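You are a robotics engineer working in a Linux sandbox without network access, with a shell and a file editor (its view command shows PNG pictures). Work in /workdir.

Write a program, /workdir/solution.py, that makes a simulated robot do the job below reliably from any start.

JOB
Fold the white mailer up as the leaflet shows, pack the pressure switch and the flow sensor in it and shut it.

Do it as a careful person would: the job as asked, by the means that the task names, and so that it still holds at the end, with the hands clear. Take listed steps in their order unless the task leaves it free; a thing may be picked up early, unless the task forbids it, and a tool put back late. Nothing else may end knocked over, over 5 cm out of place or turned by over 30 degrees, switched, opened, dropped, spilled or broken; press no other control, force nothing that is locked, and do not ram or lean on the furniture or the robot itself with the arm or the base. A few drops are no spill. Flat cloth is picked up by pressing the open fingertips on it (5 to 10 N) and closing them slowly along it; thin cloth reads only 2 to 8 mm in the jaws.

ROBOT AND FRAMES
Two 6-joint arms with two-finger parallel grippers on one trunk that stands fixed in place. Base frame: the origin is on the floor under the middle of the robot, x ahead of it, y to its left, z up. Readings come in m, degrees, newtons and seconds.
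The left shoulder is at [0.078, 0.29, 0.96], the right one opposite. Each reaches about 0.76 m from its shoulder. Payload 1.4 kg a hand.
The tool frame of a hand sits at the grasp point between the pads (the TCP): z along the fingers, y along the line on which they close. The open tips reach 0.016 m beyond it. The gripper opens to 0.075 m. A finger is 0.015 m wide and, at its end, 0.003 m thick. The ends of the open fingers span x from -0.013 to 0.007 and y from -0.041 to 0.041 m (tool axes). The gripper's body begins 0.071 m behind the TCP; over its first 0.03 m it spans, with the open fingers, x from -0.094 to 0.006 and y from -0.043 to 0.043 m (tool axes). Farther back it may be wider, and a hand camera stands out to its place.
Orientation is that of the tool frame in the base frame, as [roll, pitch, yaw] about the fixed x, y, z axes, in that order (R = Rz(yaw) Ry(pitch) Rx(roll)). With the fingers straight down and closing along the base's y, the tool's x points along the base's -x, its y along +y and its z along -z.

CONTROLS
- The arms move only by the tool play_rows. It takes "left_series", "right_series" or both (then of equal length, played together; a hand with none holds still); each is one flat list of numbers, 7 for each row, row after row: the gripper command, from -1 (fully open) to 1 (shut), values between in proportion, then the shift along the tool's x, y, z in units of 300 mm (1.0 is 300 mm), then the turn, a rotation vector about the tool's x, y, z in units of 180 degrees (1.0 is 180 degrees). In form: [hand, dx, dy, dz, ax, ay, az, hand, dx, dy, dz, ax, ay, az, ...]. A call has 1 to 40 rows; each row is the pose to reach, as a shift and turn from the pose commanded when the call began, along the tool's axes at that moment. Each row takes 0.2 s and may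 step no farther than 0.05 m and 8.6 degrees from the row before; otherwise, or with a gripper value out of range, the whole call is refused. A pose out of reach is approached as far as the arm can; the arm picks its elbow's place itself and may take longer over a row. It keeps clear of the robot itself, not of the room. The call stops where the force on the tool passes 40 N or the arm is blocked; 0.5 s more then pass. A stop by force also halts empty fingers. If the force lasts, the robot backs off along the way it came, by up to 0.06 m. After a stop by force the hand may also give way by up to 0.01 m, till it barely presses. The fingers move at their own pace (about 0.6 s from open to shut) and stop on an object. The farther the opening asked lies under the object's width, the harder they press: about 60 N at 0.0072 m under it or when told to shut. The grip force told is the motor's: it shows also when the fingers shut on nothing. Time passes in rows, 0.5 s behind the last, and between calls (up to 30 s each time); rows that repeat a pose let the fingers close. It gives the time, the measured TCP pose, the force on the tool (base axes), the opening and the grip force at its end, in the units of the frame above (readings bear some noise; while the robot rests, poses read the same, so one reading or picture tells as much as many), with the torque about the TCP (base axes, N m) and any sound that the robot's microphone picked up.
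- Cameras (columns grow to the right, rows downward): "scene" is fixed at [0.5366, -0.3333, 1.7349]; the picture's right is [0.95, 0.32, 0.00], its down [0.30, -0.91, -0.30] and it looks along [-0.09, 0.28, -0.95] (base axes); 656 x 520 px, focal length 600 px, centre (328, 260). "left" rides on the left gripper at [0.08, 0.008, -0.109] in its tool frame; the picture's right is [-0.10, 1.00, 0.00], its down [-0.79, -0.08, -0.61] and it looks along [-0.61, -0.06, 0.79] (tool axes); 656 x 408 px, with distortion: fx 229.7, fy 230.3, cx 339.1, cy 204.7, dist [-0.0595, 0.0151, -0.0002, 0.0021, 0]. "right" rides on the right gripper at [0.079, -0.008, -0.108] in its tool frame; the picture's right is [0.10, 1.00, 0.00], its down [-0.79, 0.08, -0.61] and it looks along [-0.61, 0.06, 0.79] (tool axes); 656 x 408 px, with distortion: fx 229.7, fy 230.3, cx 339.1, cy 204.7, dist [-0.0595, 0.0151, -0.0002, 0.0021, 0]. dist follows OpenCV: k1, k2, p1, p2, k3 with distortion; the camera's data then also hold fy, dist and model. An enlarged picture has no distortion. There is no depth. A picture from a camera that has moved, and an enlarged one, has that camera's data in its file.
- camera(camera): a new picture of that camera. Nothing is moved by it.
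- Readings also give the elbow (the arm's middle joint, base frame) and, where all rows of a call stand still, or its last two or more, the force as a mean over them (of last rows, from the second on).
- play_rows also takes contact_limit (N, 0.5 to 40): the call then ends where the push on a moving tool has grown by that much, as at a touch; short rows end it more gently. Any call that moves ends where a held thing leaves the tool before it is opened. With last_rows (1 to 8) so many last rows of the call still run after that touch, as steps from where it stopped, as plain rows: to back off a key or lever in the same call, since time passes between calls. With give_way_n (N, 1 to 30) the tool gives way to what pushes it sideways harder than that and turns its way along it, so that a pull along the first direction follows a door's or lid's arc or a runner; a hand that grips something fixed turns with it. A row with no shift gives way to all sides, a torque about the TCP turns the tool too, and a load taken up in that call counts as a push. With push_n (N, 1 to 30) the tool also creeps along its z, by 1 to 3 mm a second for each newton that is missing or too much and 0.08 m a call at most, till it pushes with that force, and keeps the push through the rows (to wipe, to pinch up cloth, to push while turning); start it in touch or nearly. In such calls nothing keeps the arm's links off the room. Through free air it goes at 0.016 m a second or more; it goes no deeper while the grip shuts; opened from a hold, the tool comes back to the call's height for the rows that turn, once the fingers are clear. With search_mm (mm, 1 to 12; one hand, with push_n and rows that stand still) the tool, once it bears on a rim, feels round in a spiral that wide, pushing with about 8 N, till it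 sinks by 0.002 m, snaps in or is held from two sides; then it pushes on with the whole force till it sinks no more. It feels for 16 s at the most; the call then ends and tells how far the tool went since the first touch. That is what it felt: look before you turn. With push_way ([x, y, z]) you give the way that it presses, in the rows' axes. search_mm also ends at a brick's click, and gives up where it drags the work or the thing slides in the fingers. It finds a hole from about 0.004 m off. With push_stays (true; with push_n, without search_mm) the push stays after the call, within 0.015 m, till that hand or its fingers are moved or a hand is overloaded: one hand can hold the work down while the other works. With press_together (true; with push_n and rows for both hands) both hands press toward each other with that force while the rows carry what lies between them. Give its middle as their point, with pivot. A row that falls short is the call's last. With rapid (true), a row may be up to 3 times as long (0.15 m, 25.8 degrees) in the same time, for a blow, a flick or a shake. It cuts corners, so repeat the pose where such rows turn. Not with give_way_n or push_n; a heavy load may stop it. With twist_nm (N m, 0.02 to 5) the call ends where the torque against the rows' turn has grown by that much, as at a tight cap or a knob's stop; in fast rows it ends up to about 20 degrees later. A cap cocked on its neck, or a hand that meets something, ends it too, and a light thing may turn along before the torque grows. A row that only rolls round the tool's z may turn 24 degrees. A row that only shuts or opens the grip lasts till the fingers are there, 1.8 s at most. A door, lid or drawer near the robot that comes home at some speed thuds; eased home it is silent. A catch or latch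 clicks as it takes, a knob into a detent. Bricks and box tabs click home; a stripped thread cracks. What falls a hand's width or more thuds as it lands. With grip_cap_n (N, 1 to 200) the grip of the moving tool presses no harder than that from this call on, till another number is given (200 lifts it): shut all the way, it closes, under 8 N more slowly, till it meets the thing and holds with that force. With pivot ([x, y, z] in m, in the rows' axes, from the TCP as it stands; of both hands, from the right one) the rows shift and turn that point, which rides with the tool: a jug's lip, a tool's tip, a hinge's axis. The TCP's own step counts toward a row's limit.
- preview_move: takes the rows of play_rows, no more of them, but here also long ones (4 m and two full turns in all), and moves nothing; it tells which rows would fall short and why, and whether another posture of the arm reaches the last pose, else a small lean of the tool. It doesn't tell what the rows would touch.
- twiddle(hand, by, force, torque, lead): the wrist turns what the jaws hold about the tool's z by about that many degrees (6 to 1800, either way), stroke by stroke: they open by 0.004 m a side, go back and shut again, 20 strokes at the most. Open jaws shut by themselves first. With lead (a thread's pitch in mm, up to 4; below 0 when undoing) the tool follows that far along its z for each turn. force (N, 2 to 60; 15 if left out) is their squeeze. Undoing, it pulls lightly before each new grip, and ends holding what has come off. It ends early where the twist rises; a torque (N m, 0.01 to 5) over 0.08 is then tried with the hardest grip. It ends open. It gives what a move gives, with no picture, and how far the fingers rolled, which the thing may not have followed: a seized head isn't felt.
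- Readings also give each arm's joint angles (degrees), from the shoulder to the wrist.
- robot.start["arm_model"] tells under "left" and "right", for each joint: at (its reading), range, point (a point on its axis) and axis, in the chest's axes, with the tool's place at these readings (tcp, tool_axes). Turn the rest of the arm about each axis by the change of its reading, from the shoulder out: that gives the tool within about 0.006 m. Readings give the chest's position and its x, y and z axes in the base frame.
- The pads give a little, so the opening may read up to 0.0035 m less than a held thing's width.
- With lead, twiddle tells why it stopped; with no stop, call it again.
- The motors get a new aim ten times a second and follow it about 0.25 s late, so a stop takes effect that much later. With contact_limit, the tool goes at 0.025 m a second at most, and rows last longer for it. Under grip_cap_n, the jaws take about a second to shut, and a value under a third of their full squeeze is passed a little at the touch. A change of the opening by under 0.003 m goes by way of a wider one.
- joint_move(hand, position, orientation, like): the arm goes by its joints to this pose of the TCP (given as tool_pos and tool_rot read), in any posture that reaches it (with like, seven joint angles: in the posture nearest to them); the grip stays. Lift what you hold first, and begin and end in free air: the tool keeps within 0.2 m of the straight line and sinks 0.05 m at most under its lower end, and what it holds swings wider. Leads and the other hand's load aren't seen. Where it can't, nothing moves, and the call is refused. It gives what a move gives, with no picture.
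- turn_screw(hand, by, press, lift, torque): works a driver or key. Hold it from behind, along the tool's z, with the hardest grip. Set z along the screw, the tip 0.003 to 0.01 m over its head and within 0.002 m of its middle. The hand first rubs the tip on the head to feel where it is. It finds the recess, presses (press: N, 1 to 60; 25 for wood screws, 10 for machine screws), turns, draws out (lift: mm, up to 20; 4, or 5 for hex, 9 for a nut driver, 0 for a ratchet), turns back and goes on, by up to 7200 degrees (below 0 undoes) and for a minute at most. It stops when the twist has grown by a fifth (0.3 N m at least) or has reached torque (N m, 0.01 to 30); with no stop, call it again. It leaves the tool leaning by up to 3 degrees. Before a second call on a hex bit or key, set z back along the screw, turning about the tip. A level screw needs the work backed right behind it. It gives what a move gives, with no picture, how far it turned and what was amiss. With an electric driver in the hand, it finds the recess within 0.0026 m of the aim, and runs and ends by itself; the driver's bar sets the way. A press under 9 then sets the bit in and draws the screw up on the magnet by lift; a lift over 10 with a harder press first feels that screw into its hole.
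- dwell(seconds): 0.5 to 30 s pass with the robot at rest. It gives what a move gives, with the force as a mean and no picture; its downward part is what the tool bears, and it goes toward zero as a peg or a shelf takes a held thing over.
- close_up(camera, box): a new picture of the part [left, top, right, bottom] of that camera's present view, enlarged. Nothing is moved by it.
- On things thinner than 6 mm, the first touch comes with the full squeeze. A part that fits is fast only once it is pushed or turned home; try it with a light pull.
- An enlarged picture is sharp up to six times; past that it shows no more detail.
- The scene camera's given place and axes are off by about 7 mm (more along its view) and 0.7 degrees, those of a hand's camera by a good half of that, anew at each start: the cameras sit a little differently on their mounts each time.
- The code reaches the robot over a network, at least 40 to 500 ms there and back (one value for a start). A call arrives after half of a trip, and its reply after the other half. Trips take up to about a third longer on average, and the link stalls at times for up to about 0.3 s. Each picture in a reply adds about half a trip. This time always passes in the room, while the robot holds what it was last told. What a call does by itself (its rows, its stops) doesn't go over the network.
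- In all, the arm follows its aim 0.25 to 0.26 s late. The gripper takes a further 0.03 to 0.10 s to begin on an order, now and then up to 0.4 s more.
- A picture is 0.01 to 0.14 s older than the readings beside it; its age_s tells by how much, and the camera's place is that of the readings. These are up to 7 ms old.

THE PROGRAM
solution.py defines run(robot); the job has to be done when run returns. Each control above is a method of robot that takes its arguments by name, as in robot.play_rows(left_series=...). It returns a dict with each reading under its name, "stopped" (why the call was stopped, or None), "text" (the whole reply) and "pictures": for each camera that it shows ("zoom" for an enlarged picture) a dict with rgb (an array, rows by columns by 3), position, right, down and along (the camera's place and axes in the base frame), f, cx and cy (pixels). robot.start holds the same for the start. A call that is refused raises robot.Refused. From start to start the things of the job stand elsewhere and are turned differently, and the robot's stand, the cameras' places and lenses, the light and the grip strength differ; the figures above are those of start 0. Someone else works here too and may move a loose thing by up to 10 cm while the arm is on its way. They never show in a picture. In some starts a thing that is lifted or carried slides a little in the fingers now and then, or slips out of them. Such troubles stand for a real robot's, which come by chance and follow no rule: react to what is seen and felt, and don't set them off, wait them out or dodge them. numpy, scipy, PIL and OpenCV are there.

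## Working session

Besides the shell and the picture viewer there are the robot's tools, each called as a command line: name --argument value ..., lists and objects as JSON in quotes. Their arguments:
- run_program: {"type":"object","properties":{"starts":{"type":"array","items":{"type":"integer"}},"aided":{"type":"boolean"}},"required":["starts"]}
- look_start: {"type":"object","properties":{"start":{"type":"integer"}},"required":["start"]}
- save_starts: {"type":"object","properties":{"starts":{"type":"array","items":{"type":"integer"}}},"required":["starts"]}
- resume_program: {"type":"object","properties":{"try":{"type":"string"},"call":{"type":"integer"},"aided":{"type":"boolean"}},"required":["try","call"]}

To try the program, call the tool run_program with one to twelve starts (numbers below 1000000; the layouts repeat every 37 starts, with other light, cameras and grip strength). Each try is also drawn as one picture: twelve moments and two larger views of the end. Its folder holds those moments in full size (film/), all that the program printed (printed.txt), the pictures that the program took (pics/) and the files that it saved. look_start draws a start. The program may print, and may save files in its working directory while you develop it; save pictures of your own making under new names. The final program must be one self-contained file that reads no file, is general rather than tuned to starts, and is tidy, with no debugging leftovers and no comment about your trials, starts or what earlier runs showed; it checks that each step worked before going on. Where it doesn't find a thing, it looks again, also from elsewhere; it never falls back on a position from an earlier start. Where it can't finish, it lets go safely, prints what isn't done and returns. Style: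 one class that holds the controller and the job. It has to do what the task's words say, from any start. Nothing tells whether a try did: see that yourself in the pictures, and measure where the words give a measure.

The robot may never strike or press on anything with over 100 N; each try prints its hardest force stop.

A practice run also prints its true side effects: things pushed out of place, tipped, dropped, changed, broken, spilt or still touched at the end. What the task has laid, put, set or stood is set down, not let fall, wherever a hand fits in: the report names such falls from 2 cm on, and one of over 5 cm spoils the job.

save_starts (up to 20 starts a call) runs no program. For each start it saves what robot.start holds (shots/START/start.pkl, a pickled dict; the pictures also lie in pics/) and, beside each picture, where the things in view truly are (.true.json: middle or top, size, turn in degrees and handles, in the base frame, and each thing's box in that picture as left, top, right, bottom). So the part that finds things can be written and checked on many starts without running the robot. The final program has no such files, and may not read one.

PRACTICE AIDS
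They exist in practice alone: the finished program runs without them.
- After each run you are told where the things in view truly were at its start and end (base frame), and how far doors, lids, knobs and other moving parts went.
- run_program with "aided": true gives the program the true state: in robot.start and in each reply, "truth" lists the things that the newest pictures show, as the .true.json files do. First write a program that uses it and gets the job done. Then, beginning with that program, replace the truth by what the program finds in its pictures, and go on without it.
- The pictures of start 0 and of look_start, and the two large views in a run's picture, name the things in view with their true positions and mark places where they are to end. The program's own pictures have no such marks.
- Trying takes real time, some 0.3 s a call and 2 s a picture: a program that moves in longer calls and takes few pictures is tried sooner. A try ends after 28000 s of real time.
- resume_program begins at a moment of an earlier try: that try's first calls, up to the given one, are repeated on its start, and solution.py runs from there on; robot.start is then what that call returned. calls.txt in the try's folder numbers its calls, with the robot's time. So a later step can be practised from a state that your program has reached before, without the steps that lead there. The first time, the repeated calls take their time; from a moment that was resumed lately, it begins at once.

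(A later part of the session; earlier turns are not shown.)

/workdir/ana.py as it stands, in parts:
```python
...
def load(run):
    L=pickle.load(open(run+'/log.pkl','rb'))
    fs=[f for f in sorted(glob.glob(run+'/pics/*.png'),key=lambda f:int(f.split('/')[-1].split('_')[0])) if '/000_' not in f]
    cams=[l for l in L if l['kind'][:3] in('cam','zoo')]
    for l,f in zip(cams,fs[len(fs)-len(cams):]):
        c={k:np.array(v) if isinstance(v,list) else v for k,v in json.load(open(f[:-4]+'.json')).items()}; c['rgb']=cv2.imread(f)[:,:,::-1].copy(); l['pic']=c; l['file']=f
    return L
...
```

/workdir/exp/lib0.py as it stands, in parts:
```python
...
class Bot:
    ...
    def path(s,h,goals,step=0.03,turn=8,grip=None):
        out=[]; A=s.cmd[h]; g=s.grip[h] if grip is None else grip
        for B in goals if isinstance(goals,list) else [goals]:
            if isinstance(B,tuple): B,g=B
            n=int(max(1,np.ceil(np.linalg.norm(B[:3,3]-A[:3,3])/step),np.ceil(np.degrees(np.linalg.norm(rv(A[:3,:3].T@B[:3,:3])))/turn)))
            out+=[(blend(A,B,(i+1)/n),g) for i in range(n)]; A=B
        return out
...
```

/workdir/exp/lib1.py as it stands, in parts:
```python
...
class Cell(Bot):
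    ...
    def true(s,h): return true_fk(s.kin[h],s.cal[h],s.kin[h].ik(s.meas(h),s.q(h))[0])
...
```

```bash
cd /workdir && ls && cat exp/lib0.py exp/box0.py
```

```text
ana.py
cal1.py
cal2.py
cal3.py
cal4.py
cal5.py
exp
g1.py
geo0.py
lay.py
mk.py
mont.py
pics
rect.py
runs
shots
show.sh
solution.py
st1.py
start0
v
import numpy as np, pickle, time, cv2
from scipy.spatial.transform import Rotation as Rot
def pose(p,R):
    T=np.eye(4); T[:3,:3]=R; T[:3,3]=p; return T
def rot(axis,deg):
    a=np.array({'x':(1,0,0),'y':(0,1,0),'z':(0,0,1)}.get(axis) if isinstance(axis,str) else axis,float)
    return Rot.from_rotvec(a/np.linalg.norm(a)*np.radians(deg)).as_matrix()
DOWN=np.diag([-1.,1,-1])
inv=np.linalg.inv
def rv(R): return Rot.from_matrix(R).as_rotvec()
def blend(A,B,s):
    return pose(A[:3,3]*(1-s)+B[:3,3]*s, A[:3,:3]@Rot.from_rotvec(rv(A[:3,:3].T@B[:3,:3])*s).as_matrix())
class Kin:
    def __init__(s,m,chest):
        k=[0,1,3,4,5,6]
        s.at=np.array(m['at'])[k]; s.range=np.array(m['range'])[k]
        s.pt=np.array(m['point'])[k]+chest; s.ax=np.array(m['axis'])[k]; s.ax/=np.linalg.norm(s.ax,axis=1)[:,None]
        s.T=pose(np.array(m['tcp'])+chest,Rot.from_matrix(np.array(m['tool_axes']).T).as_matrix())
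    def chain(s,q):
        T=np.eye(4); pts=[]; axs=[]; Ts=[]
        Rs=Rot.from_rotvec(s.ax*np.radians(np.asarray(q)-s.at)[:,None]).as_matrix()
        for i in range(6):
            pts.append(T[:3,:3]@s.pt[i]+T[:3,3]); axs.append(T[:3,:3]@s.ax[i])
            T=T@pose(s.pt[i]-Rs[i]@s.pt[i],Rs[i]); Ts.append(T)
        s.links=Ts
        return T@s.T,np.array(pts),np.array(axs)
    def fk(s,q): return s.chain(q)[0]
    def ik(s,G,q):
        q=np.array(q,float)
        for _ in range(40):
            T,p,a=s.chain(q)
            e=np.r_[G[:3,3]-T[:3,3],0.2*rv(G[:3,:3]@T[:3,:3].T)]
            if np.linalg.norm(e)<1e-6: break
            J=np.vstack([np.cross(a,T[:3,3]-p).T,0.2*a.T])
            d=np.degrees(np.linalg.solve(J.T@J+1e-5*np.eye(6),J.T@e))
            q=np.clip(q+d*min(1,25/np.abs(d).max()),s.range[:,0],s.range[:,1])
        return q,np.linalg.norm(e)
class Bot:
    def __init__(s,robot,cmd=None,grip=None):
        s.r=robot; s.last=robot.start; s.log=[]; s.n=0
        s.cmd=cmd or {h:s.meas(h) for h in ('left','right')}
        s.grip=grip or {h:0.075 for h in s.cmd}
        if 'arm_model' in robot.start:
            s.kin={h:Kin(robot.start['arm_model'][h],np.array([0,0,.96])) for h in s.cmd}
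        s.log.append(dict(kind='start',n=0,reply={k:v for k,v in robot.start.items() if k!='pictures'}))
    def meas(s,h):
        return pose(s.last[h+'_tool_pos'],Rot.from_euler('xyz',s.last[h+'_tool_rot'],degrees=True).as_matrix())
    def q(s,h): return np.array(s.last[h+'_joint angles'])[[0,1,3,4,5,6]]
    def note(s,kind,r,tag=None):
        s.n+=1
        if 'left_tool_pos' in r: s.last=r
        s.log.append(dict(kind=kind,n=s.n,tag=tag,cmd={h:s.cmd[h].copy() for h in s.cmd},grip=dict(s.grip),reply={k:v for k,v in r.items() if k!='pictures'},last={k:v for k,v in s.last.items() if k not in('pictures','truth')}))
        if r.get('stopped'): print('STOPPED',s.n,r['stopped'])
    def save(s): pickle.dump(s.log,open('log.pkl','wb'))
    def play(s,rows,tag=None,**kw):
        n=max(len(v) for v in rows.values())
        rows={h:v+[v[-1]]*(n-len(v)) for h,v in rows.items()}
        for i in range(0,n,40):
            a={}
            for h,v in rows.items():
                ser=[]
                for T,g in v[i:i+40]:
                    D=inv(s.cmd[h])@T
                    ser+=[float(np.clip(1-2*g/0.075,-1,1))]+list(D[:3,3]/0.3)+list(rv(D[:3,:3])/np.pi)
                a[h+'_series']=[float(x) for x in ser]
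            r=s.r.play_rows(**a,**kw)
            for h,v in rows.items(): s.cmd[h],s.grip[h]=v[i:i+40][-1]
            s.note('rows',r,tag)
            if r['stopped']: break
        return r
    def path(s,h,goals,step=0.03,turn=8,grip=None):
        out=[]; A=s.cmd[h]; g=s.grip[h] if grip is None else grip
        for B in goals if isinstance(goals,list) else [goals]:
            if isinstance(B,tuple): B,g=B
            n=int(max(1,np.ceil(np.linalg.norm(B[:3,3]-A[:3,3])/step),np.ceil(np.degrees(np.linalg.norm(rv(A[:3,:3].T@B[:3,:3])))/turn)))
            out+=[(blend(A,B,(i+1)/n),g) for i in range(n)]; A=B
        return out
    def go(s,h,goals,step=0.03,turn=8,grip=None,**kw):
        return s.play({h:s.path(h,goals,step,turn,grip)},**kw)
    def jump(s,h,T):
        r=s.r.joint_move(hand=h,position=[float(x) for x in T[:3,3]],orientation=[float(x) for x in Rot.from_matrix(T[:3,:3]).as_euler('xyz',degrees=True)])
        s.cmd[h]=T.copy(); s.note('joint',r); return r
    def cam(s,c,tag=None):
        r=s.r.camera(camera=c); s.note('cam_'+c,r,tag); s.truth=r.get('truth'); return r['pictures'][c]
    def zoom(s,c,box,tag=None):
        r=s.r.close_up(camera=c,box=[int(x) for x in box]); s.note('zoom_'+c,r,tag); s.truth=r.get('truth'); return r['pictures']['zoom']
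def project(c,X):
    X=np.asarray(X)-c['position']; z=X@c['along']
    return np.stack([X@c['right']/z*c['f']+c['cx'],X@c['down']/z*c.get('fy',c['f'])+c['cy']],-1)
np.set_printoptions(precision=1,suppress=True,linewidth=200)
def jpath(b,h,q1,grip=None):
    K=b.kin[h]; q0,e=K.ik(b.cmd[h],b.q(h)); n=1
    while True:
        Ts=[K.fk(q0+(np.asarray(q1)-q0)*i/n) for i in range(n+1)]
        m=max(max(np.linalg.norm(A[:3,3]-B[:3,3])/0.045,np.degrees(np.linalg.norm(rv(A[:3,:3].T@B[:3,:3])))/8.3) for A,B in zip(Ts,Ts[1:]))
        if m<=1: break
        n=max(n+1,int(n*m))
    return [(T,b.grip[h] if grip is None else grip) for T in Ts[1:]]
PARK={'left':[-25,-15,125,60,90,0],'right':[-25,-15,125,60,90,0]}
SEED=[30,30,100,50,90,0]
def _sym(h): return h+[(-u,v) for u,v in h[::-1] if u]
THICK=0.003
def _panels():
    P={}
    P['base']=(None,None,None,_sym([(83.3,-51.5),(83.3,51.5)]))
    P['front']=('base',(0,-51.5),(-1,0),_sym([(0,-95.6),(5.5,-97),(9.3,-101),(10.9,-106.6),(80,-106.6),(80,-51.5)]))
    P['back']=('base',(0,51.5),(1,0),_sym([(80,51.5),(80,106.6)]))
    P['lid']=('back',(0,106.6),(1,0),_sym([(72.1,106.6),(72.1,206.1)]))
    P['tuck']=('lid',(0,206.1),(1,0),_sym([(67,206.1),(67,235),(65.5,242.3),(61.3,248.5),(55,252.7),(48,254.2)]))
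    ear=[(80,54.7),(123,54.7),(126.8,58.8),(126.8,88.6),(102,103.2),(80,104.8)]
    for n,s in (('r',1),('l',-1)):
        m=lambda pts:[(s*u,v) for u,v in pts][::s]
        P['fear_'+n]=('front',(s*80,0),(0,-s),m([(u,-v) for u,v in ear[::-1]]))
        P['bear_'+n]=('back',(s*80,0),(0,-s),m(ear))
        P['outer_'+n]=('base',(s*83.3,0),(0,-s),m([(83.3,-51.5),(88,-53.1),(138.4,-53.1),(138.4,53.1),(88,53.1),(83.3,51.5)]))
        P['top_'+n]=('outer_'+n,(s*138.4,0),(0,-s),m([(138.4,-49),(145.1,-48.7),(145.1,48.7),(138.4,49)]))
        P['inner_'+n]=('top_'+n,(s*145.1,0),(0,-s),m([(145.1,-48.7),(197.3,-45.8),(197.3,-9.8),(200.3,-7.8),(200.3,7.8),(197.3,9.8),(197.3,45.8),(145.1,48.7)]))
        P['wing_'+n]=('lid',(s*72.1,0),(0,-s),m([(72.1,108.8),(79,110),(87,114),(95,120.5),(103,129.5),(110,139.5),(117.3,151.3),(117.3,183.3),(72.1,199)]))
    return {k:(p,None if h is None else np.r_[h,0]/1e3,None if a is None else np.r_[a,0.],np.c_[np.array(o),np.zeros(len(o))]/1e3) for k,(p,h,a,o) in P.items()}
PANELS=_panels()
TRUE={'front':'front wall','back':'back wall','lid':'lid','tuck':'tuck flap'}
for _n,_s in (('r','right'),('l','left')):
    TRUE.update({'fear_'+_n:_s+' front ear','bear_'+_n:_s+' back ear','outer_'+_n:_s+' outer wall','top_'+_n:_s+' wall top','inner_'+_n:_s+' inner wall','wing_'+_n:_s+' lid wing'})
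def frames(B,ang):
    F={}
    for k,(p,h,a,o) in PANELS.items():
        if p is None: F[k]=B
        else:
            R=Rot.from_rotvec(a*np.radians(ang.get(k,0))).as_matrix(); F[k]=F[p]@pose(h-R@h,R)
    return F
def tf(T,X): return np.asarray(X)@T[:3,:3].T+T[:3,3]
def true_state(truth):
    th={t['name']:t for t in truth}
    ang={k:th['white mailer '+n]['now'] for k,n in TRUE.items() if 'white mailer '+n in th}
    m=th.get('white mailer')
    if m is None: return None,ang,th
    return pose(np.r_[m['centre'][:2],0.7415 if m['centre'][2]<0.7425 else m['centre'][2]],rot('z',m['yaw'])),ang,th
def true_flat(truth):
    B,ang,th=true_state(truth)
    piv={'back':(0,51.5),'front':(0,-51.5),'lid':(0,106.6),'tuck':(0,206.1)}; cen={'back':(0,79.1),'front':(0,-78.6),'lid':(0,156.4),'tuck':(0,230)}
    for n,s in (('r',1),('l',-1)):
        for k,a,c in (('bear_',(80,79.8),(102.4,77.6)),('fear_',(80,-79.8),(102.4,-77.6)),('outer_',(83.3,0),(110.9,0)),('top_',(138.4,0),(141.7,0)),('inner_',(145.1,0),(172,0)),('wing_',(72.1,154.9),(92,157))):
            piv[k+n]=(s*a[0],a[1]); cen[k+n]=(s*c[0],c[1])
    A=[(0,0)]; X=[B[:2,3]]
    for k in ang:
        t=th['white mailer '+TRUE[k]]; A+=[piv[k],cen[k]]; X+=[t['pivot'][:2],t['centre'][:2]]
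    A=np.array(A)/1e3@[1,1j]; X=np.array(X)@[1,1j]
    a=np.angle(np.sum((X-X.mean())*np.conj(A-A.mean()))); c=X.mean()-A.mean()*np.exp(1j*a)
    return pose([c.real,c.imag,0.7415],rot('z',np.degrees(a)))
```

```bash
cd /workdir && cat exp/lib1.py exp/vis0.py mk.py show.sh && ls exp runs && cat exp/e4.py
```

```text
STIFF=np.array([330,330,330,15,16,11.])
def dT(x): return pose(x[:3],Rot.from_rotvec(x[3:6]).as_matrix())
CAL_SIGMA=np.r_[.3,.3,.3,3,3,3,[3]*3,[.3]*3,[15]*3]
def true_fk(K,p,q):
    T,pt,a=K.chain(q); c=tf(T,[-0.044,0,-0.095]); g=np.zeros(6)
    for j,ms in ((3,((0.47,pt[4]),(0.4,pt[5]),(0.7,c))),(4,((0.4,pt[5]),(0.7,c)))):
        r=sum(m*(x-pt[j]) for m,x in ms); g[j]=-9.81*(r[1]*a[j][0]-r[0]*a[j][1])
    R=rot('y',-1.2)
    return pose(pt[0]-R@pt[0]+p[12:15]*1e-3,R)@K.fk(q+p[:6]+[0,1.2,0,0,0,0]+g*[0,0,0,.48,1.25,0])
def true_ik(K,p,G,q):
    N=G
    for _ in range(4):
        q,e=K.ik(N,q); T=true_fk(K,p,q); F=K.fk(q)
        if np.abs(T-G).max()<3e-5: break
        N=pose(F[:3,3]+G[:3,3]-T[:3,3],G[:3,:3]@T[:3,:3].T@F[:3,:3])
    return q,e
def unit(v): v=np.array(v,float); return v/np.linalg.norm(v)
def aim(z,x):
    z=unit(z); x=unit(np.array(x)-z*(z@x)); return np.c_[x,np.cross(z,x),z]
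def lean(d,deg): return unit(np.r_[d[:2],0])*np.sin(np.radians(deg))+[0,0,-np.cos(np.radians(deg))]
class Cell(Bot):
    """poses in true coordinates; points in box mm, height above the table"""
    def __init__(s,robot,model,cal,B,state=None):
        Bot.__init__(s,robot); s.kin={h:Kin(model[h],np.array([0,0,.96])) for h in s.cmd}; s.cal=cal; s.setB(B); s.out=open('out.txt','w')
        s.pt={h:np.array([0,0,16.]) for h in s.cmd}
        s.F={h:np.zeros(3) for h in s.cmd}
        s.goal={h:true_fk(s.kin[h],cal[h],s.kin[h].ik(s.cmd[h],s.q(h))[0]) for h in s.cmd}
        if state: s.cmd,s.grip,s.n,(s.goal,s.F,s.pt,s.B,s.ang)=state
    def note(s,kind,r,tag=None):
        if r.get('stopped'): s.last=r; s.cmd={h:s.meas(h) for h in s.cmd}
        Bot.note(s,kind,r,tag); s.log[-1]['st']=(dict(s.goal),dict(s.F),dict(s.pt),s.B.copy(),dict(s.__dict__.get('ang',{})))
    def setB(s,B): s.B=B.copy(); s.B[2,3]=0.74
    def say(s,*a): print(*a,file=s.out,flush=True)
    def true(s,h): return true_fk(s.kin[h],s.cal[h],s.kin[h].ik(s.meas(h),s.q(h))[0])
    def at(s,h,p,R=None,pt=None):
        if pt is not None: s.pt[h]=np.array(pt,float)
        R=s.goal[h][:3,:3] if R is None else s.B[:3,:3]@R
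        return pose(tf(s.B,np.array(p)/1e3)-R@s.pt[h]/1e3,R)
    def tip(s,h,T=None): return tf(inv(s.B)@(s.true(h) if T is None else T),s.pt[h]/1e3)*1e3
    def rows(s,h,goals,step=0.02,turn=7):
        out=[]; A=s.goal[h]; g=s.grip[h]; K=s.kin[h]; q=s.q(h)
        for G in goals if isinstance(goals,list) else [goals]:
            F0=s.F[h]
            if isinstance(G,tuple):
                for x in G[1:]:
                    if np.isscalar(x): g=x/1e3
                    else: s.F[h]=s.B[:3,:3]@np.array(x,float)
                G=G[0]
            n=int(max(1,np.ceil(np.linalg.norm(s.F[h]-F0)/4),np.ceil(np.linalg.norm(G[:3,3]-A[:3,3])/step),np.ceil(np.degrees(np.linalg.norm(rv(A[:3,:3].T@G[:3,:3])))/turn)))
            P=pose(s.pt[h]/1e3,np.eye(3))
            for i in range(n):
                q,e=true_ik(K,s.cal[h],blend(A@P,G@P,(i+1)/n)@inv(P),q)
                T,pt,ax=K.chain(q); F=F0+(s.F[h]-F0)*(i+1)/n
                out.append((K.fk(q+np.degrees(np.cross(ax,tf(T,s.pt[h]/1e3)-pt)@F/STIFF)),g))
                if e>1e-3: s.say('UNREACH',h,q,e*1e3)
            A=G
        s.goal[h]=A; A=s.cmd[h]; fine=[]
        for T,g in out:
            n=int(max(1,np.ceil(np.linalg.norm(T[:3,3]-A[:3,3])/.048),np.ceil(np.degrees(np.linalg.norm(rv(A[:3,:3].T@T[:3,:3])))/8.4)))
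            fine+=[(blend(A,T,(i+1)/n),g) for i in range(n)]; A=T
        return fine
    def force(s,h):
        K=s.kin[h]; q=K.ik(s.meas(h),s.q(h))[0]; qc=K.ik(s.cmd[h],q)[0]; T,pt,ax=K.chain(q); w=np.array([1,1,1,10,10,10.])
        return s.B[:3,:3].T@np.linalg.lstsq(np.cross(ax,tf(T,s.pt[h]/1e3)-pt)*w[:,None],np.radians(qc-q)*STIFF*w,rcond=None)[0]
    def mv(s,tag='',left=None,right=None,step=0.02,turn=7,**kw):
        g={h:v for h,v in (('left',left),('right',right)) if v is not None}
        r=s.play({h:s.rows(h,v,step,turn) for h,v in g.items()},tag,**kw); s.report(tag,g); return r
    def jmv(s,tag='',**g):
        rows={}
        for h,G in g.items():
            G,gr=G if isinstance(G,tuple) else (G,None)
            if isinstance(G,str): q=np.array(PARK[h],float); G=true_fk(s.kin[h],s.cal[h],q)
            else:
                q,e=min((true_ik(s.kin[h],s.cal[h],G,SEED[:5]+[k]) for k in (0,-90,90)),key=lambda r:r[1])
                if e>1e-3: s.say('UNREACH',h,q,e*1e3); raise SystemExit
            rows[h]=jpath(s,h,q,None if gr is None else gr/1e3); s.goal[h]=G; s.F[h]=np.zeros(3)
        s.play(rows,tag); s.report(tag,g)
    def state(s): return true_state(s.log[-1]['reply'].get('truth') or [])
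    def report(s,tag,hs):
        r=s.last; B,ang,th=s.state(); t=f'{s.n} {tag}:'
        for h in hs: t+=f" {h[0].upper()} c{s.tip(h,s.goal[h]).round().astype(int)} t{s.tip(h)} F{s.force(h)} o{r[h+'_opening']*1e3:.0f}"
        if B is not None:
            m=th['white mailer']; d=(tf(inv(s.B),m['centre'])*1e3).round().astype(int); key=(tuple(d),m['yaw'],m['tilt'])
            if key!=getattr(s,'key',None): t+=f" box{d} {m['yaw']:.0f} {m['tilt']}"
            s.key=key
        old=s.__dict__.setdefault('ang',{})
        t+=' |'+''.join(f' {k}={v:.0f}' for k,v in sorted(ang.items()) if abs(v-old.get(k,0))>=1); old.update({k:v for k,v in ang.items() if abs(v-old.get(k,0))>=1})
        for k in r:
            if 'reach' in k or 'sound' in k or 'heard' in k: t+=f' {k}:{r[k]}'
        if r['stopped']: t+=' STOP'
        import re; s.say(re.sub(r'\[ +','[',re.sub(' +',' ',t)))
        if r['stopped']: raise SystemExit
    def snap(s,sc,p=(0,30,30),r=0.2):
        X=tf(s.B,np.array(p)/1e3); c=project(sc,X); w=r*sc['f']/((X-sc['position'])@sc['along'])
        s.zoom('scene',[max(0,c[0]-w),max(0,c[1]-w*.79),min(656,c[0]+w),min(520,c[1]+w*.79)]); s.report('snap',[])
from scipy.ndimage import map_coordinates
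def cam_pose(c): 
    return pose(c['position'],Rot.from_matrix(np.array([c['right'],c['down'],c['along']]).T).as_matrix())
def pix(c,X):
    z=np.maximum(X[...,2],1e-3); x=X[...,0]/z; y=X[...,1]/z
    if 'dist' in c:
        k1,k2,p1,p2,k3=c['dist']; r=np.minimum(x*x+y*y,6); g=1+r*(k1+r*(k2+r*k3))
        x,y=x*g+2*p1*x*y+p2*(r+2*x*x),y*g+p1*(r+2*y*y)+2*p2*x*y
    return np.stack([x*c['f']+c['cx']-.5,y*c.get('fy',c['f'])+c['cy']-.5],-1)
def flat_outline(step=0.003):
    P=[];N=[]
    polys=[(p[3][:,:2]*1e3).astype('f4') for p in PANELS.values()]
    for k,(p,h,a,o) in PANELS.items():
        for A,Bq in zip(o,np.roll(o,-1,0)):
            L=np.linalg.norm(Bq-A); d=(Bq-A)/L; n=np.array([d[1],-d[0],0]); m=max(1,int(round(L/step)))
            for i in range(m):
                x=A+d*L*(i+.5)/m
                if any(cv2.pointPolygonTest(g,tuple(float(v) for v in (x+n*e)[:2]*1e3),False)>0 for g in polys for e in (0.0005,0.005)): continue
                if abs(x[0])>0.196 and abs(x[1])<0.011: continue
                P.append(x+[0,0,THICK/2]); N.append(n)
    return np.array(P),np.array(N)
FLAT=flat_outline()
def dT(x): return pose(x[:3],Rot.from_rotvec(x[3:6]).as_matrix())
def fit_flat(c,M,ranges=(28,20,14,9,6,4,3,3)):
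    g=cv2.cvtColor(c['rgb'],cv2.COLOR_RGB2GRAY).astype('f4'); H,W=g.shape
    dark=cv2.dilate(cv2.morphologyEx((g<0.42*np.percentile(g,85)).astype('u1'),cv2.MORPH_OPEN,np.ones((7,7))),np.ones((9,9)))
    lg=np.log(cv2.GaussianBlur(g,(0,0),0.8)+20)
    P,N=FLAT; Tn=np.cross(N,[0,0,1])
    for R in ranges:
        X=tf(M,P); p=pix(c,X); t=pix(c,tf(M,P+Tn*1e-4))-p; n=np.c_[t[:,1],-t[:,0]]; n/=np.linalg.norm(n,axis=1)[:,None]+1e-12
        n*=np.sign(((pix(c,tf(M,P+N*1e-4))-p)*n).sum(1))[:,None]
        s=np.arange(-R-1,R+1.01,0.5); S=p[:,None]+s[:,None]*n[:,None]
        v=map_coordinates(lg,[S[...,1],S[...,0]],order=1,cval=np.nan); bad=map_coordinates(dark,[S[...,1],S[...,0]],order=0,cval=1)
        d=np.nan_to_num(v[:,:-2]-v[:,2:])*(1-bad[:,1:-1]); sc=np.minimum(d,0.05)+0.05*d; sc=sc*np.exp(-0.5*(s[1:-1]/R)**2)
        pk=(d[:,1:-1]>=d[:,:-2])&(d[:,1:-1]>d[:,2:])&(d[:,:-2]>0)&(d[:,2:]>0)
        j=np.argmax(sc[:,1:-1]*pk,1)+1; i=np.arange(len(P)); a,b_,e=d[i,j-1],d[i,j],d[i,j+1]
        ok=(b_>0.015)&pk[i,j-1]&(X[:,2]>0.02)
        off=s[j+1]+0.25*(a-e)/np.minimum(a-2*b_+e,-1e-9); tg=(p+off[:,None]*n)[ok]; nn=n[ok]
        res=lambda M:((pix(c,tf(M,P[ok]))-tg)*nn).sum(1)
        for it in range(5):
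            r=res(M); J=np.stack([(res(dT(np.eye(6)[k]*1e-5)@M)-r)/1e-5 for k in range(6)],1)
            w=1/(1+(r/(R/6))**2)**2/(R/6)**2
            A=J.T@(J*w[:,None])
            M=dT(-np.linalg.solve(A+np.diag([1e6]*3+[1e3]*3)*(1 if R>10 else 0.01),J.T@(w*r)))@M
    r=res(M); vis=(X[:,2]>0.02)&(bad.max(1)==0)
    fit_flat.corr=(P[ok][np.abs(r)<1],tg[np.abs(r)<1],nn[np.abs(r)<1])
    return M,A,(np.abs(r)<1).sum(),vis.sum(),np.sqrt(np.mean(r[np.abs(r)<1]**2))
"""mk.py experiment start [run call]: assemble solution.py for an experiment"""
import sys,pickle,base64
d=pickle.load(open('/workdir/v/cals.pkl','rb'))[int(sys.argv[2])]; d['state']=None
if len(sys.argv)>3:
    l=[l for l in pickle.load(open(sys.argv[3]+'/log.pkl','rb')) if l['n']==int(sys.argv[4])][-1]; d['state']=(l['cmd'],l['grip'],l['n'],l['st'])
src=''.join(open(f'/workdir/exp/{f}.py').read() for f in ('lib0','box0','lib1'))
src+=f"import base64\nD=pickle.loads(base64.b64decode({base64.b64encode(pickle.dumps(d))!r}))\nSC=D['sc']\n"
src+=open(f'/workdir/exp/{sys.argv[1]}.py').read()
src+='''
def run(robot):
    b=Cell(robot,D['model'],D['cal'],D['B'],D['state'])
    try: job(b,lambda *a,**k:b.at('left',*a,**k),lambda *a,**k:b.at('right',*a,**k))
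    except SystemExit: pass
    finally: b.save()
'''
open('/workdir/solution.py','w').write(src)
#!/bin/bash
# show.sh [cols] [scale] [run]
R=${3:-$(ls -dt /workdir/runs/* | head -1)}; date; echo $R; cat $R/out.txt; cd /workdir; python3 mont.py ${1:-3} ${2:-0.8} $(ls $R/pics/*.png | grep -v /000_)
exp:
box0.py
e1.py
e2.py
e3.py
e4.py
lib0.py
lib1.py
vis0.py

runs:
003_start34
004_start28
005_start14
005_start26
006_start28
007_start14
008_start14
009_start14
010_start14
011_start14
def job(b,L,R):
    c=lambda a:np.cos(np.radians(a)); s=lambda a:np.sin(np.radians(a))
    P=lambda a,r,h=145,v=-30,o=0,l=None,z=3:R([h+r*c(a)+o*s(a),v,z+r*s(a)-o*c(a)],None if l is None else aim(lean([-1,0],l),[0,-1,0]))
    b.mv('rel',right=[R([190,-30,10])])
    for a in (110,140,170):
        b.mv('fold',right=[R([178,-30,8])]+[P(x,36,o=3,l=min(50,190-x)) for x in list(range(50,a,15))+[a]],step=.012)
        b.mv('rel',right=[P(x,36,o=3,l=min(50,190-x)) for x in range(a,49,-15)]+[R([195,-30,10])],step=.02)
    b.cam('right')
    b.note('dwell',b.r.dwell(seconds=15)); b.report('dwell',[])
    RR=lambda l:aim(lean([0,1],l),[-1,0,0])
    b.mv('up',right=R([195,-60,70]),left=[(L([-10,-45,10]),[0,0,0]),L([-40,25,10]),(L([-40,25,3.5]),[0,0,-15])])
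    b.jmv('over',right=(R([40,-114,50],RR(35),pt=(0,-4,16)),8))
    b.mv('down',right=[R([40,-113,2]),(R([40,-113,1]),[0,0,-2])])
    b.mv('in',right=[(R([40,-107,1]),[0,2,-2]),(R([40,-107,1]),[0,5,-2])],step=.002)
    b.zoom('right',[260,130,400,220])
    Q=lambda a,r,o=0,l=None:R([40,-51.5-r*c(a)-o*s(a),1.3+r*s(a)-o*c(a)],None if l is None else RR(l))
    for a in (15,30,45,60,75): b.mv('arc',right=[(Q(x,55),[0,4*c(x)+s(x),-4*s(x)+c(x)]) for x in (a-10,a-5,a)])
    b.mv('rel',right=[(Q(75,57,o=10),[0,0,0]),(R([40,-115,12],RR(35),pt=(0,0,16)),0)]); b.cam('right')
    if b.ang.get('front',0)<10: return
    for a in (90,110,130,150,170):
        b.mv('fold',right=[R([40,-95,10])]+[Q(x,42,o=3,l=min(35,190-x)) for x in list(range(50,a,15))+[a]],step=.012)
        b.mv('rel',right=[Q(x,42,o=3,l=min(35,190-x)) for x in range(a,49,-15)]+[R([40,-115,12])],step=.02)
```

View /workdir/start0/pics/000_scene.png

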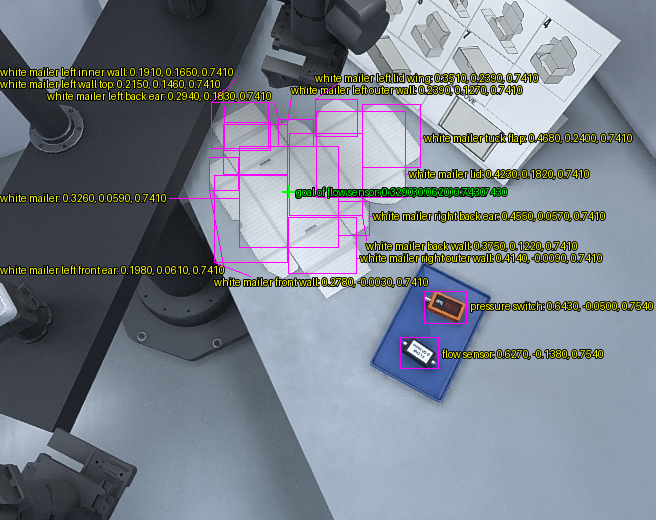

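```bash
cd /workdir && ls v | head -80; cat runs/010_start14/out.txt; cat runs/011_start14/out.txt; cat exp/e3.py; python3 - <<'E'
import json
t=json.load(open('shots/14/pics/000_scene.true.json')) if __import__('os').path.exists('shots/14/pics/000_scene.true.json') else None
import glob; print(glob.glob('shots/14/**',recursive=True))
E
```

```text
a.png
b.png
cal.pkl
cals.pkl
m0.png
m1.png
m2.png
m3.png
1 over: L c[-30 -45 50] t[-30.1 -43.9 50.7] F[1.8 -0.9 -2.2] o0 R c[134 -74 50] t[135.1 -73.9 49.5] F[-0.8 -0.1 -0.1] o8 box[0 0 1] -73 0 |
3 down: L c[-30 -45 5] t[-30.5 -44.5 5.6] F[1.9 -0.8 -2.6] o0 R c[133 -74 2] t[133.9 -74.3 2.3] F[-1.5 -0.1 -1.2] o8 |
4 down: L c[-30 -45 3] t[-32.6 -46.2 2.6] F[1. -0.2 -15.5] o0 R c[133 -74 1] t[134.5 -74.3 1.7] F[-2.5 -0.1 -5.1] o8 |
5 in: R c[127 -74 1] t[124.5 -75. 2.7] F[-5.1 0.2 -2.4] o9 |
6 arc: R c[125 -74 13] t[121.5 -74.8 14.5] F[-0. 0.1 1.6] o8 |
7 arc: R c[121 -74 25] t[116.1 -74.2 26.3] F[0.1 0.3 0.4] o8 |
8 arc: R c[113 -74 35] t[109.9 -74.3 34.2] F[1.7 0. 1.7] o8 |
9 arc: R c[103 -74 42] t[101.8 -73.9 40.3] F[2.2 0.2 1.7] o8 |
10 arc: R c[92 -74 47] t[92.9 -74.2 44. ] F[0.8 0.5 0.7] o8 |
11 rel: R c[140 -74 12] t[141. -73.8 11.8] F[-1.5 -0.3 -0.6] o0 |
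13 fold: R c[77 -74 33] t[79.2 -74.6 31.6] F[-1.6 0.7 0.2] o0 |
14 rel: R c[140 -74 12] t[139.3 -73.2 13.6] F[-0.8 -0.3 -1.4] o0 |
15 fold: R c[67 -74 31] t[68.1 -74.7 28.8] F[-0.8 0.6 0.2] o0 |
16 rel: R c[140 -74 12] t[139.4 -73.6 13.7] F[-0.7 -0.9 -1.2] o0 box[1 0 1] -73 0 |
17 fold: R c[57 -74 24] t[59.2 -73.3 23.5] F[-3.1 0.1 -1.5] o0 |
18 rel: R c[140 -74 12] t[138.5 -73.9 13.1] F[1.5 -0.4 0.5] o0 |
19 fold: R c[51 -74 15] t[50.3 -74.8 14.1] F[2.4 0.2 2.8] o0 |
20 rel: R c[140 -74 12] t[139.3 -74.5 12. ] F[0.8 0.4 0.6] o0 |
21 fold: R c[48 -74 7] t[47.9 -75.2 7.1] F[0.5 -0.1 0.7] o0 |
22 rel: R c[140 -74 12] t[140. -74.7 11.8] F[0.4 0.3 0.6] o0 |
24 dwell: |
29 rel: R c[190 -30 10] t[190.7 -31.6 8.4] F[0.6 0.9 0.9] o0 box[0 0 1] -73 0 |
30 fold: R c[136 -30 38] t[141. -31.2 32.4] F[-2.3 0.5 1.4] o0 | inner_r=37 outer_r=24 top_r=11
31 rel: R c[195 -30 10] t[193.9 -29.1 10.6] F[0.9 -0.4 0.2] o0 | inner_r=28 outer_r=8 top_r=6
32 fold: R c[119 -30 28] t[127.7 -29.6 22.6] F[-6.5 0.2 -0.7] o0 box[-3 0 1] -72 0 | outer_r=30 top_r=7
33 rel: R c[195 -30 10] t[193.8 -29.1 11.4] F[0.2 -0.2 -0.5] o0 | outer_r=11 top_r=6
34 fold: R c[110 -30 12] t[125.3 -29.3 11.1] F[-7.8 -0.4 -6.4] o0 | inner_r=45 outer_r=37 top_r=14
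35 rel: R c[195 -30 10] t[194.3 -30.7 9. ] F[1.3 -0.1 2.4] o0 | inner_r=27 outer_r=18 top_r=6
37 dwell: |
38 up: L c[-40 25 3] t[-46. 24. 2.3] F[3.6 -1. -18.4] o0 R c[195 -60 70] t[193.4 -59.4 68.6] F[1.8 0.2 3.7] o0 |
UNREACH right [ 54.4   1.9 161.2 -15.9 110.2 118. ] 19.285843422683712
def run(robot):
    b=Bot(robot); sc=robot.start['pictures']['scene']
    try:
        p=np.array([0.42,-0.30,0.92]); d=p+[0,0,.03]-sc['position']; d/=np.linalg.norm(d)
        z=np.array([0,0,-1.]); z-=d*(z@d); z/=np.linalg.norm(z)
        b.play({'left':jpath(b,'left',PARK['left'])})
        for R,g in ((np.c_[np.cross(d,z),d,z],0),(np.c_[-d,np.cross(z,-d),z],0),(np.c_[-d,np.cross(z,-d),z],0.075)):
            T=pose(p,R); q,e=b.kin['right'].ik(T,SEED)
            b.play({'right':jpath(b,'right',q,g)}); b.go('right',b.cmd['right'])
            c=project(sc,tf(T,[-.02,0,-.1])); b.zoom('scene',[c[0]-200,max(0,c[1]-170),c[0]+200,c[1]+170])
            c=project(sc,tf(T,[-.04,0,-.035])); b.zoom('scene',[c[0]-90,c[1]-80,c[0]+90,c[1]+80])
            if g==0: c=project(sc,tf(T,[-.01,0,0])); b.zoom('scene',[c[0]-40,c[1]-32,c[0]+40,c[1]+32])
    finally: b.save()
['shots/14/', 'shots/14/start.pkl', 'shots/14/pics', 'shots/14/pics/000_scene.png', 'shots/14/pics/000_left.json', 'shots/14/pics/000_left.png', 'shots/14/pics/000_scene.json', 'shots/14/pics/000_scene.true.json', 'shots/14/pics/000_right.true.json', 'shots/14/pics/000_right.png', 'shots/14/pics/000_left.true.json', 'shots/14/pics/000_right.json']
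```

```bash
cd /workdir && python3 - <<'E'
import json
t=json.load(open('shots/14/pics/000_scene.true.json'))
print(type(t), list(t.keys()) if isinstance(t,dict) else len(t))
for x in (t if isinstance(t,list) else t.get('things',[])): print(json.dumps(x))
E
cat runs/009_start14/out.txt
```

```text
<class 'dict'> ['time_s', 'things']
{"name": "white mailer", "centre": [0.365, 0.002, 0.741], "size": [0.166, 0.103, 0.003], "yaw": -73.0, "tilt": 0, "foot_top_z": [0.74, 0.743], "box": [205, 233, 299, 336]}
{"name": "pressure switch", "centre": [0.685, -0.111, 0.754], "size": [0.066, 0.032, 0.021], "yaw": -123.0, "tilt": 0, "foot_top_z": [0.744, 0.765], "box": [422, 277, 449, 315]}
{"name": "white mailer inside", "top": [0.369, 0.003, 0.743], "size": [0.122, 0.076], "yaw": -73.0}
{"name": "flow sensor", "centre": [0.755, -0.166, 0.754], "size": [0.066, 0.028, 0.02], "yaw": -133.0, "tilt": 0, "foot_top_z": [0.744, 0.764], "box": [467, 300, 494, 334]}
{"name": "white mailer left front ear", "centre": [0.26, 0.076, 0.741], "handles": [[0.259, 0.094, 0.741]], "moves": "turns", "axis": [0.95, 0.3, 0.0], "pivot": [0.265, 0.054, 0.741], "now": -0.0, "shut_open": [90.0, 0.0], "box": [177, 244, 205, 277]}
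{"name": "white mailer left outer wall", "centre": [0.332, 0.108, 0.741], "moves": "turns", "axis": [0.95, 0.3, 0.0], "pivot": [0.34, 0.081, 0.741], "now": -0.0, "shut_open": [90.0, 0.0], "box": [191, 209, 253, 261]}
{"name": "white mailer left wall top", "centre": [0.323, 0.137, 0.741], "moves": "turns", "axis": [0.95, 0.3, 0.0], "pivot": [0.324, 0.134, 0.741], "now": -0.0, "shut_open": [90.0, 0.0], "box": [191, 207, 237, 236]}
{"name": "white mailer left inner wall", "centre": [0.314, 0.166, 0.741], "handles": [[0.308, 0.184, 0.741]], "moves": "turns", "axis": [0.95, 0.3, 0.0], "pivot": [0.322, 0.14, 0.741], "now": -0.0, "shut_open": [90.0, 0.0], "box": [189, 186, 235, 233]}
{"name": "white mailer front wall", "centre": [0.29, -0.022, 0.741], "moves": "turns", "axis": [-0.3, 0.95, 0.0], "pivot": [0.316, -0.014, 0.741], "now": 0.0, "shut_open": [90.0, 0.0], "box": [181, 262, 249, 351]}
{"name": "white mailer left back ear", "centre": [0.408, 0.123, 0.741], "handles": [[0.4, 0.138, 0.741]], "moves": "turns", "axis": [0.95, 0.3, 0.0], "pivot": [0.417, 0.102, 0.741], "now": 0.0, "shut_open": [90.0, 0.0], "box": [244, 204, 277, 233]}
{"name": "white mailer back wall", "centre": [0.441, 0.025, 0.741], "moves": "turns", "axis": [0.3, -0.95, 0.0], "pivot": [0.414, 0.017, 0.741], "now": -0.0, "shut_open": [90.0, 0.0], "box": [254, 220, 323, 305]}
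{"name": "white mailer right front ear", "centre": [0.322, -0.119, 0.741], "handles": [[0.33, -0.134, 0.741]], "moves": "turns", "axis": [-0.95, -0.3, 0.0], "pivot": [0.313, -0.098, 0.741], "now": -0.0, "shut_open": [90.0, 0.0], "box": [224, 336, 260, 368]}
{"name": "white mailer left lid wing", "centre": [0.487, 0.136, 0.741], "handles": [[0.492, 0.157, 0.741]], "moves": "turns", "axis": [0.95, 0.3, 0.0], "pivot": [0.491, 0.117, 0.741], "now": 0.0, "shut_open": [90.0, 0.0], "box": [280, 183, 321, 222]}
{"name": "white mailer right outer wall", "centre": [0.398, -0.104, 0.741], "moves": "turns", "axis": [-0.95, -0.3, 0.0], "pivot": [0.39, -0.078, 0.741], "now": -0.0, "shut_open": [90.0, 0.0], "box": [250, 307, 315, 363]}
{"name": "white mailer lid", "centre": [0.514, 0.048, 0.741], "moves": "turns", "axis": [0.3, -0.95, 0.0], "pivot": [0.467, 0.034, 0.741], "now": -0.0, "shut_open": [90.0, 0.0], "box": [281, 196, 366, 286]}
{"name": "white mailer right back ear", "centre": [0.47, -0.073, 0.741], "handles": [[0.471, -0.09, 0.741]], "moves": "turns", "axis": [-0.95, -0.3, 0.0], "pivot": [0.465, -0.051, 0.741], "now": 0.0, "shut_open": [90.0, 0.0], "box": [299, 290, 328, 325]}
1 over: L c[-10 -45 50] t[-9.9 -44. 50.1] F[0.5 -0.6 -0.3] o0 R c[134 -74 50] t[134.2 -74.3 49.8] F[-0.3 0.3 0.1] o0 box[0 0 1] -73 0 |
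3 down: L c[-10 -45 5] t[-9.7 -44. 5.6] F[1.2 -0.7 -1.6] o0 R c[133 -74 2] t[133.9 -75.7 1.6] F[-0.9 0.6 -0.2] o0 box[0 0 2] -73 0 |
4 down: L c[-10 -45 3] t[-12.3 -45.2 2.6] F[0.9 -0.2 -15.7] o0 R c[133 -74 1] t[133.6 -75.5 1.4] F[-1.4 0.5 -2. ] o0 box[0 0 1] -73 0 |
5 in: R c[127 -74 1] t[125.9 -75.1 1.9] F[-3.2 0.2 -0.8] o0 |
6 arc: R c[125 -74 13] t[122.7 -75.1 14.7] F[-0.8 0.6 1.1] o0 |
7 arc: R c[121 -74 25] t[118.3 -75.4 24.9] F[0.6 0.5 1.4] o0 |
8 arc: R c[113 -74 35] t[110.8 -75.1 34.6] F[1.1 0.3 0.8] o0 |
9 arc: R c[103 -74 42] t[103. -74.5 40. ] F[0.7 0.4 0.2] o0 |
10 rel: R c[140 -74 12] t[138.5 -72.9 12.8] F[1.5 -0.5 0.6] o0 |
12 fold: R c[83 -74 31] t[83.7 -75.6 29. ] F[1.7 0.8 2.3] o0 |
13 rel: R c[140 -74 12] t[138.8 -73.6 12.9] F[1.2 -0.4 0.3] o0 |
14 fold: R c[68 -74 29] t[68.7 -74.6 27.7] F[-0.8 0.4 0. ] o0 |
15 rel: R c[140 -74 12] t[138.5 -73.7 12.8] F[1.7 -0.6 0.8] o0 box[1 0 1] -73 0 |
16 fold: R c[56 -74 19] t[57.1 -74.5 18.1] F[-1.9 -0.3 -0.6] o0 |
17 rel: R c[140 -74 12] t[139. -73.7 12.9] F[0.6 -0.1 -0.3] o0 |
19 dwell: |
20 to: R c[203 -30 1] t[204.4 -30.4 1.1] F[-1.7 0.4 -2.2] o0 |
21 in: R c[197 -30 1] t[196.8 -30.2 1.5] F[-4. 0.2 -1.5] o0 |
22 arc: R c[195 -30 16] t[195.7 -29.7 14.2] F[-3.4 0.1 0.8] o0 | inner_r=3 outer_r=3 top_r=4
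23 arc: R c[189 -30 29] t[192.1 -30. 25.1] F[-3.6 0.3 1. ] o0 | inner_r=9 top_r=9
24 arc: R c[181 -30 41] t[185.7 -29.9 34.8] F[-4.6 0.4 0.1] o0 box[0 0 1] -73 0 | inner_r=17 outer_r=1 top_r=17
25 arc: R c[169 -30 50] t[175.2 -30. 44.7] F[-6.3 0.5 -2.9] o0 | inner_r=33 outer_r=-0 top_r=18
26 arc: R c[155 -30 55] t[156.8 -29.9 54.7] F[-2.8 0.2 -4.3] o0 | inner_r=61 top_r=15
27 rel: R c[205 -30 12] t[204.8 -28.8 12.9] F[-0.4 -0.3 -1.1] o0 | inner_r=27 top_r=5
29 in: R c[150 -30 5] t[152.1 -31.1 2.1] F[-0.5 1. 1.2] o0 | inner_r=38 outer_r=3 top_r=8
30 in: R c[135 -30 2] t[139.9 -30.9 1.2] F[-5.9 0.6 -3.8] o0 | inner_r=43 outer_r=5 top_r=10
31 in: R c[125 -30 10] t[137.9 -30.8 2.2] F[-9.9 0.8 -2.7] o0 | inner_r=44 top_r=13
```

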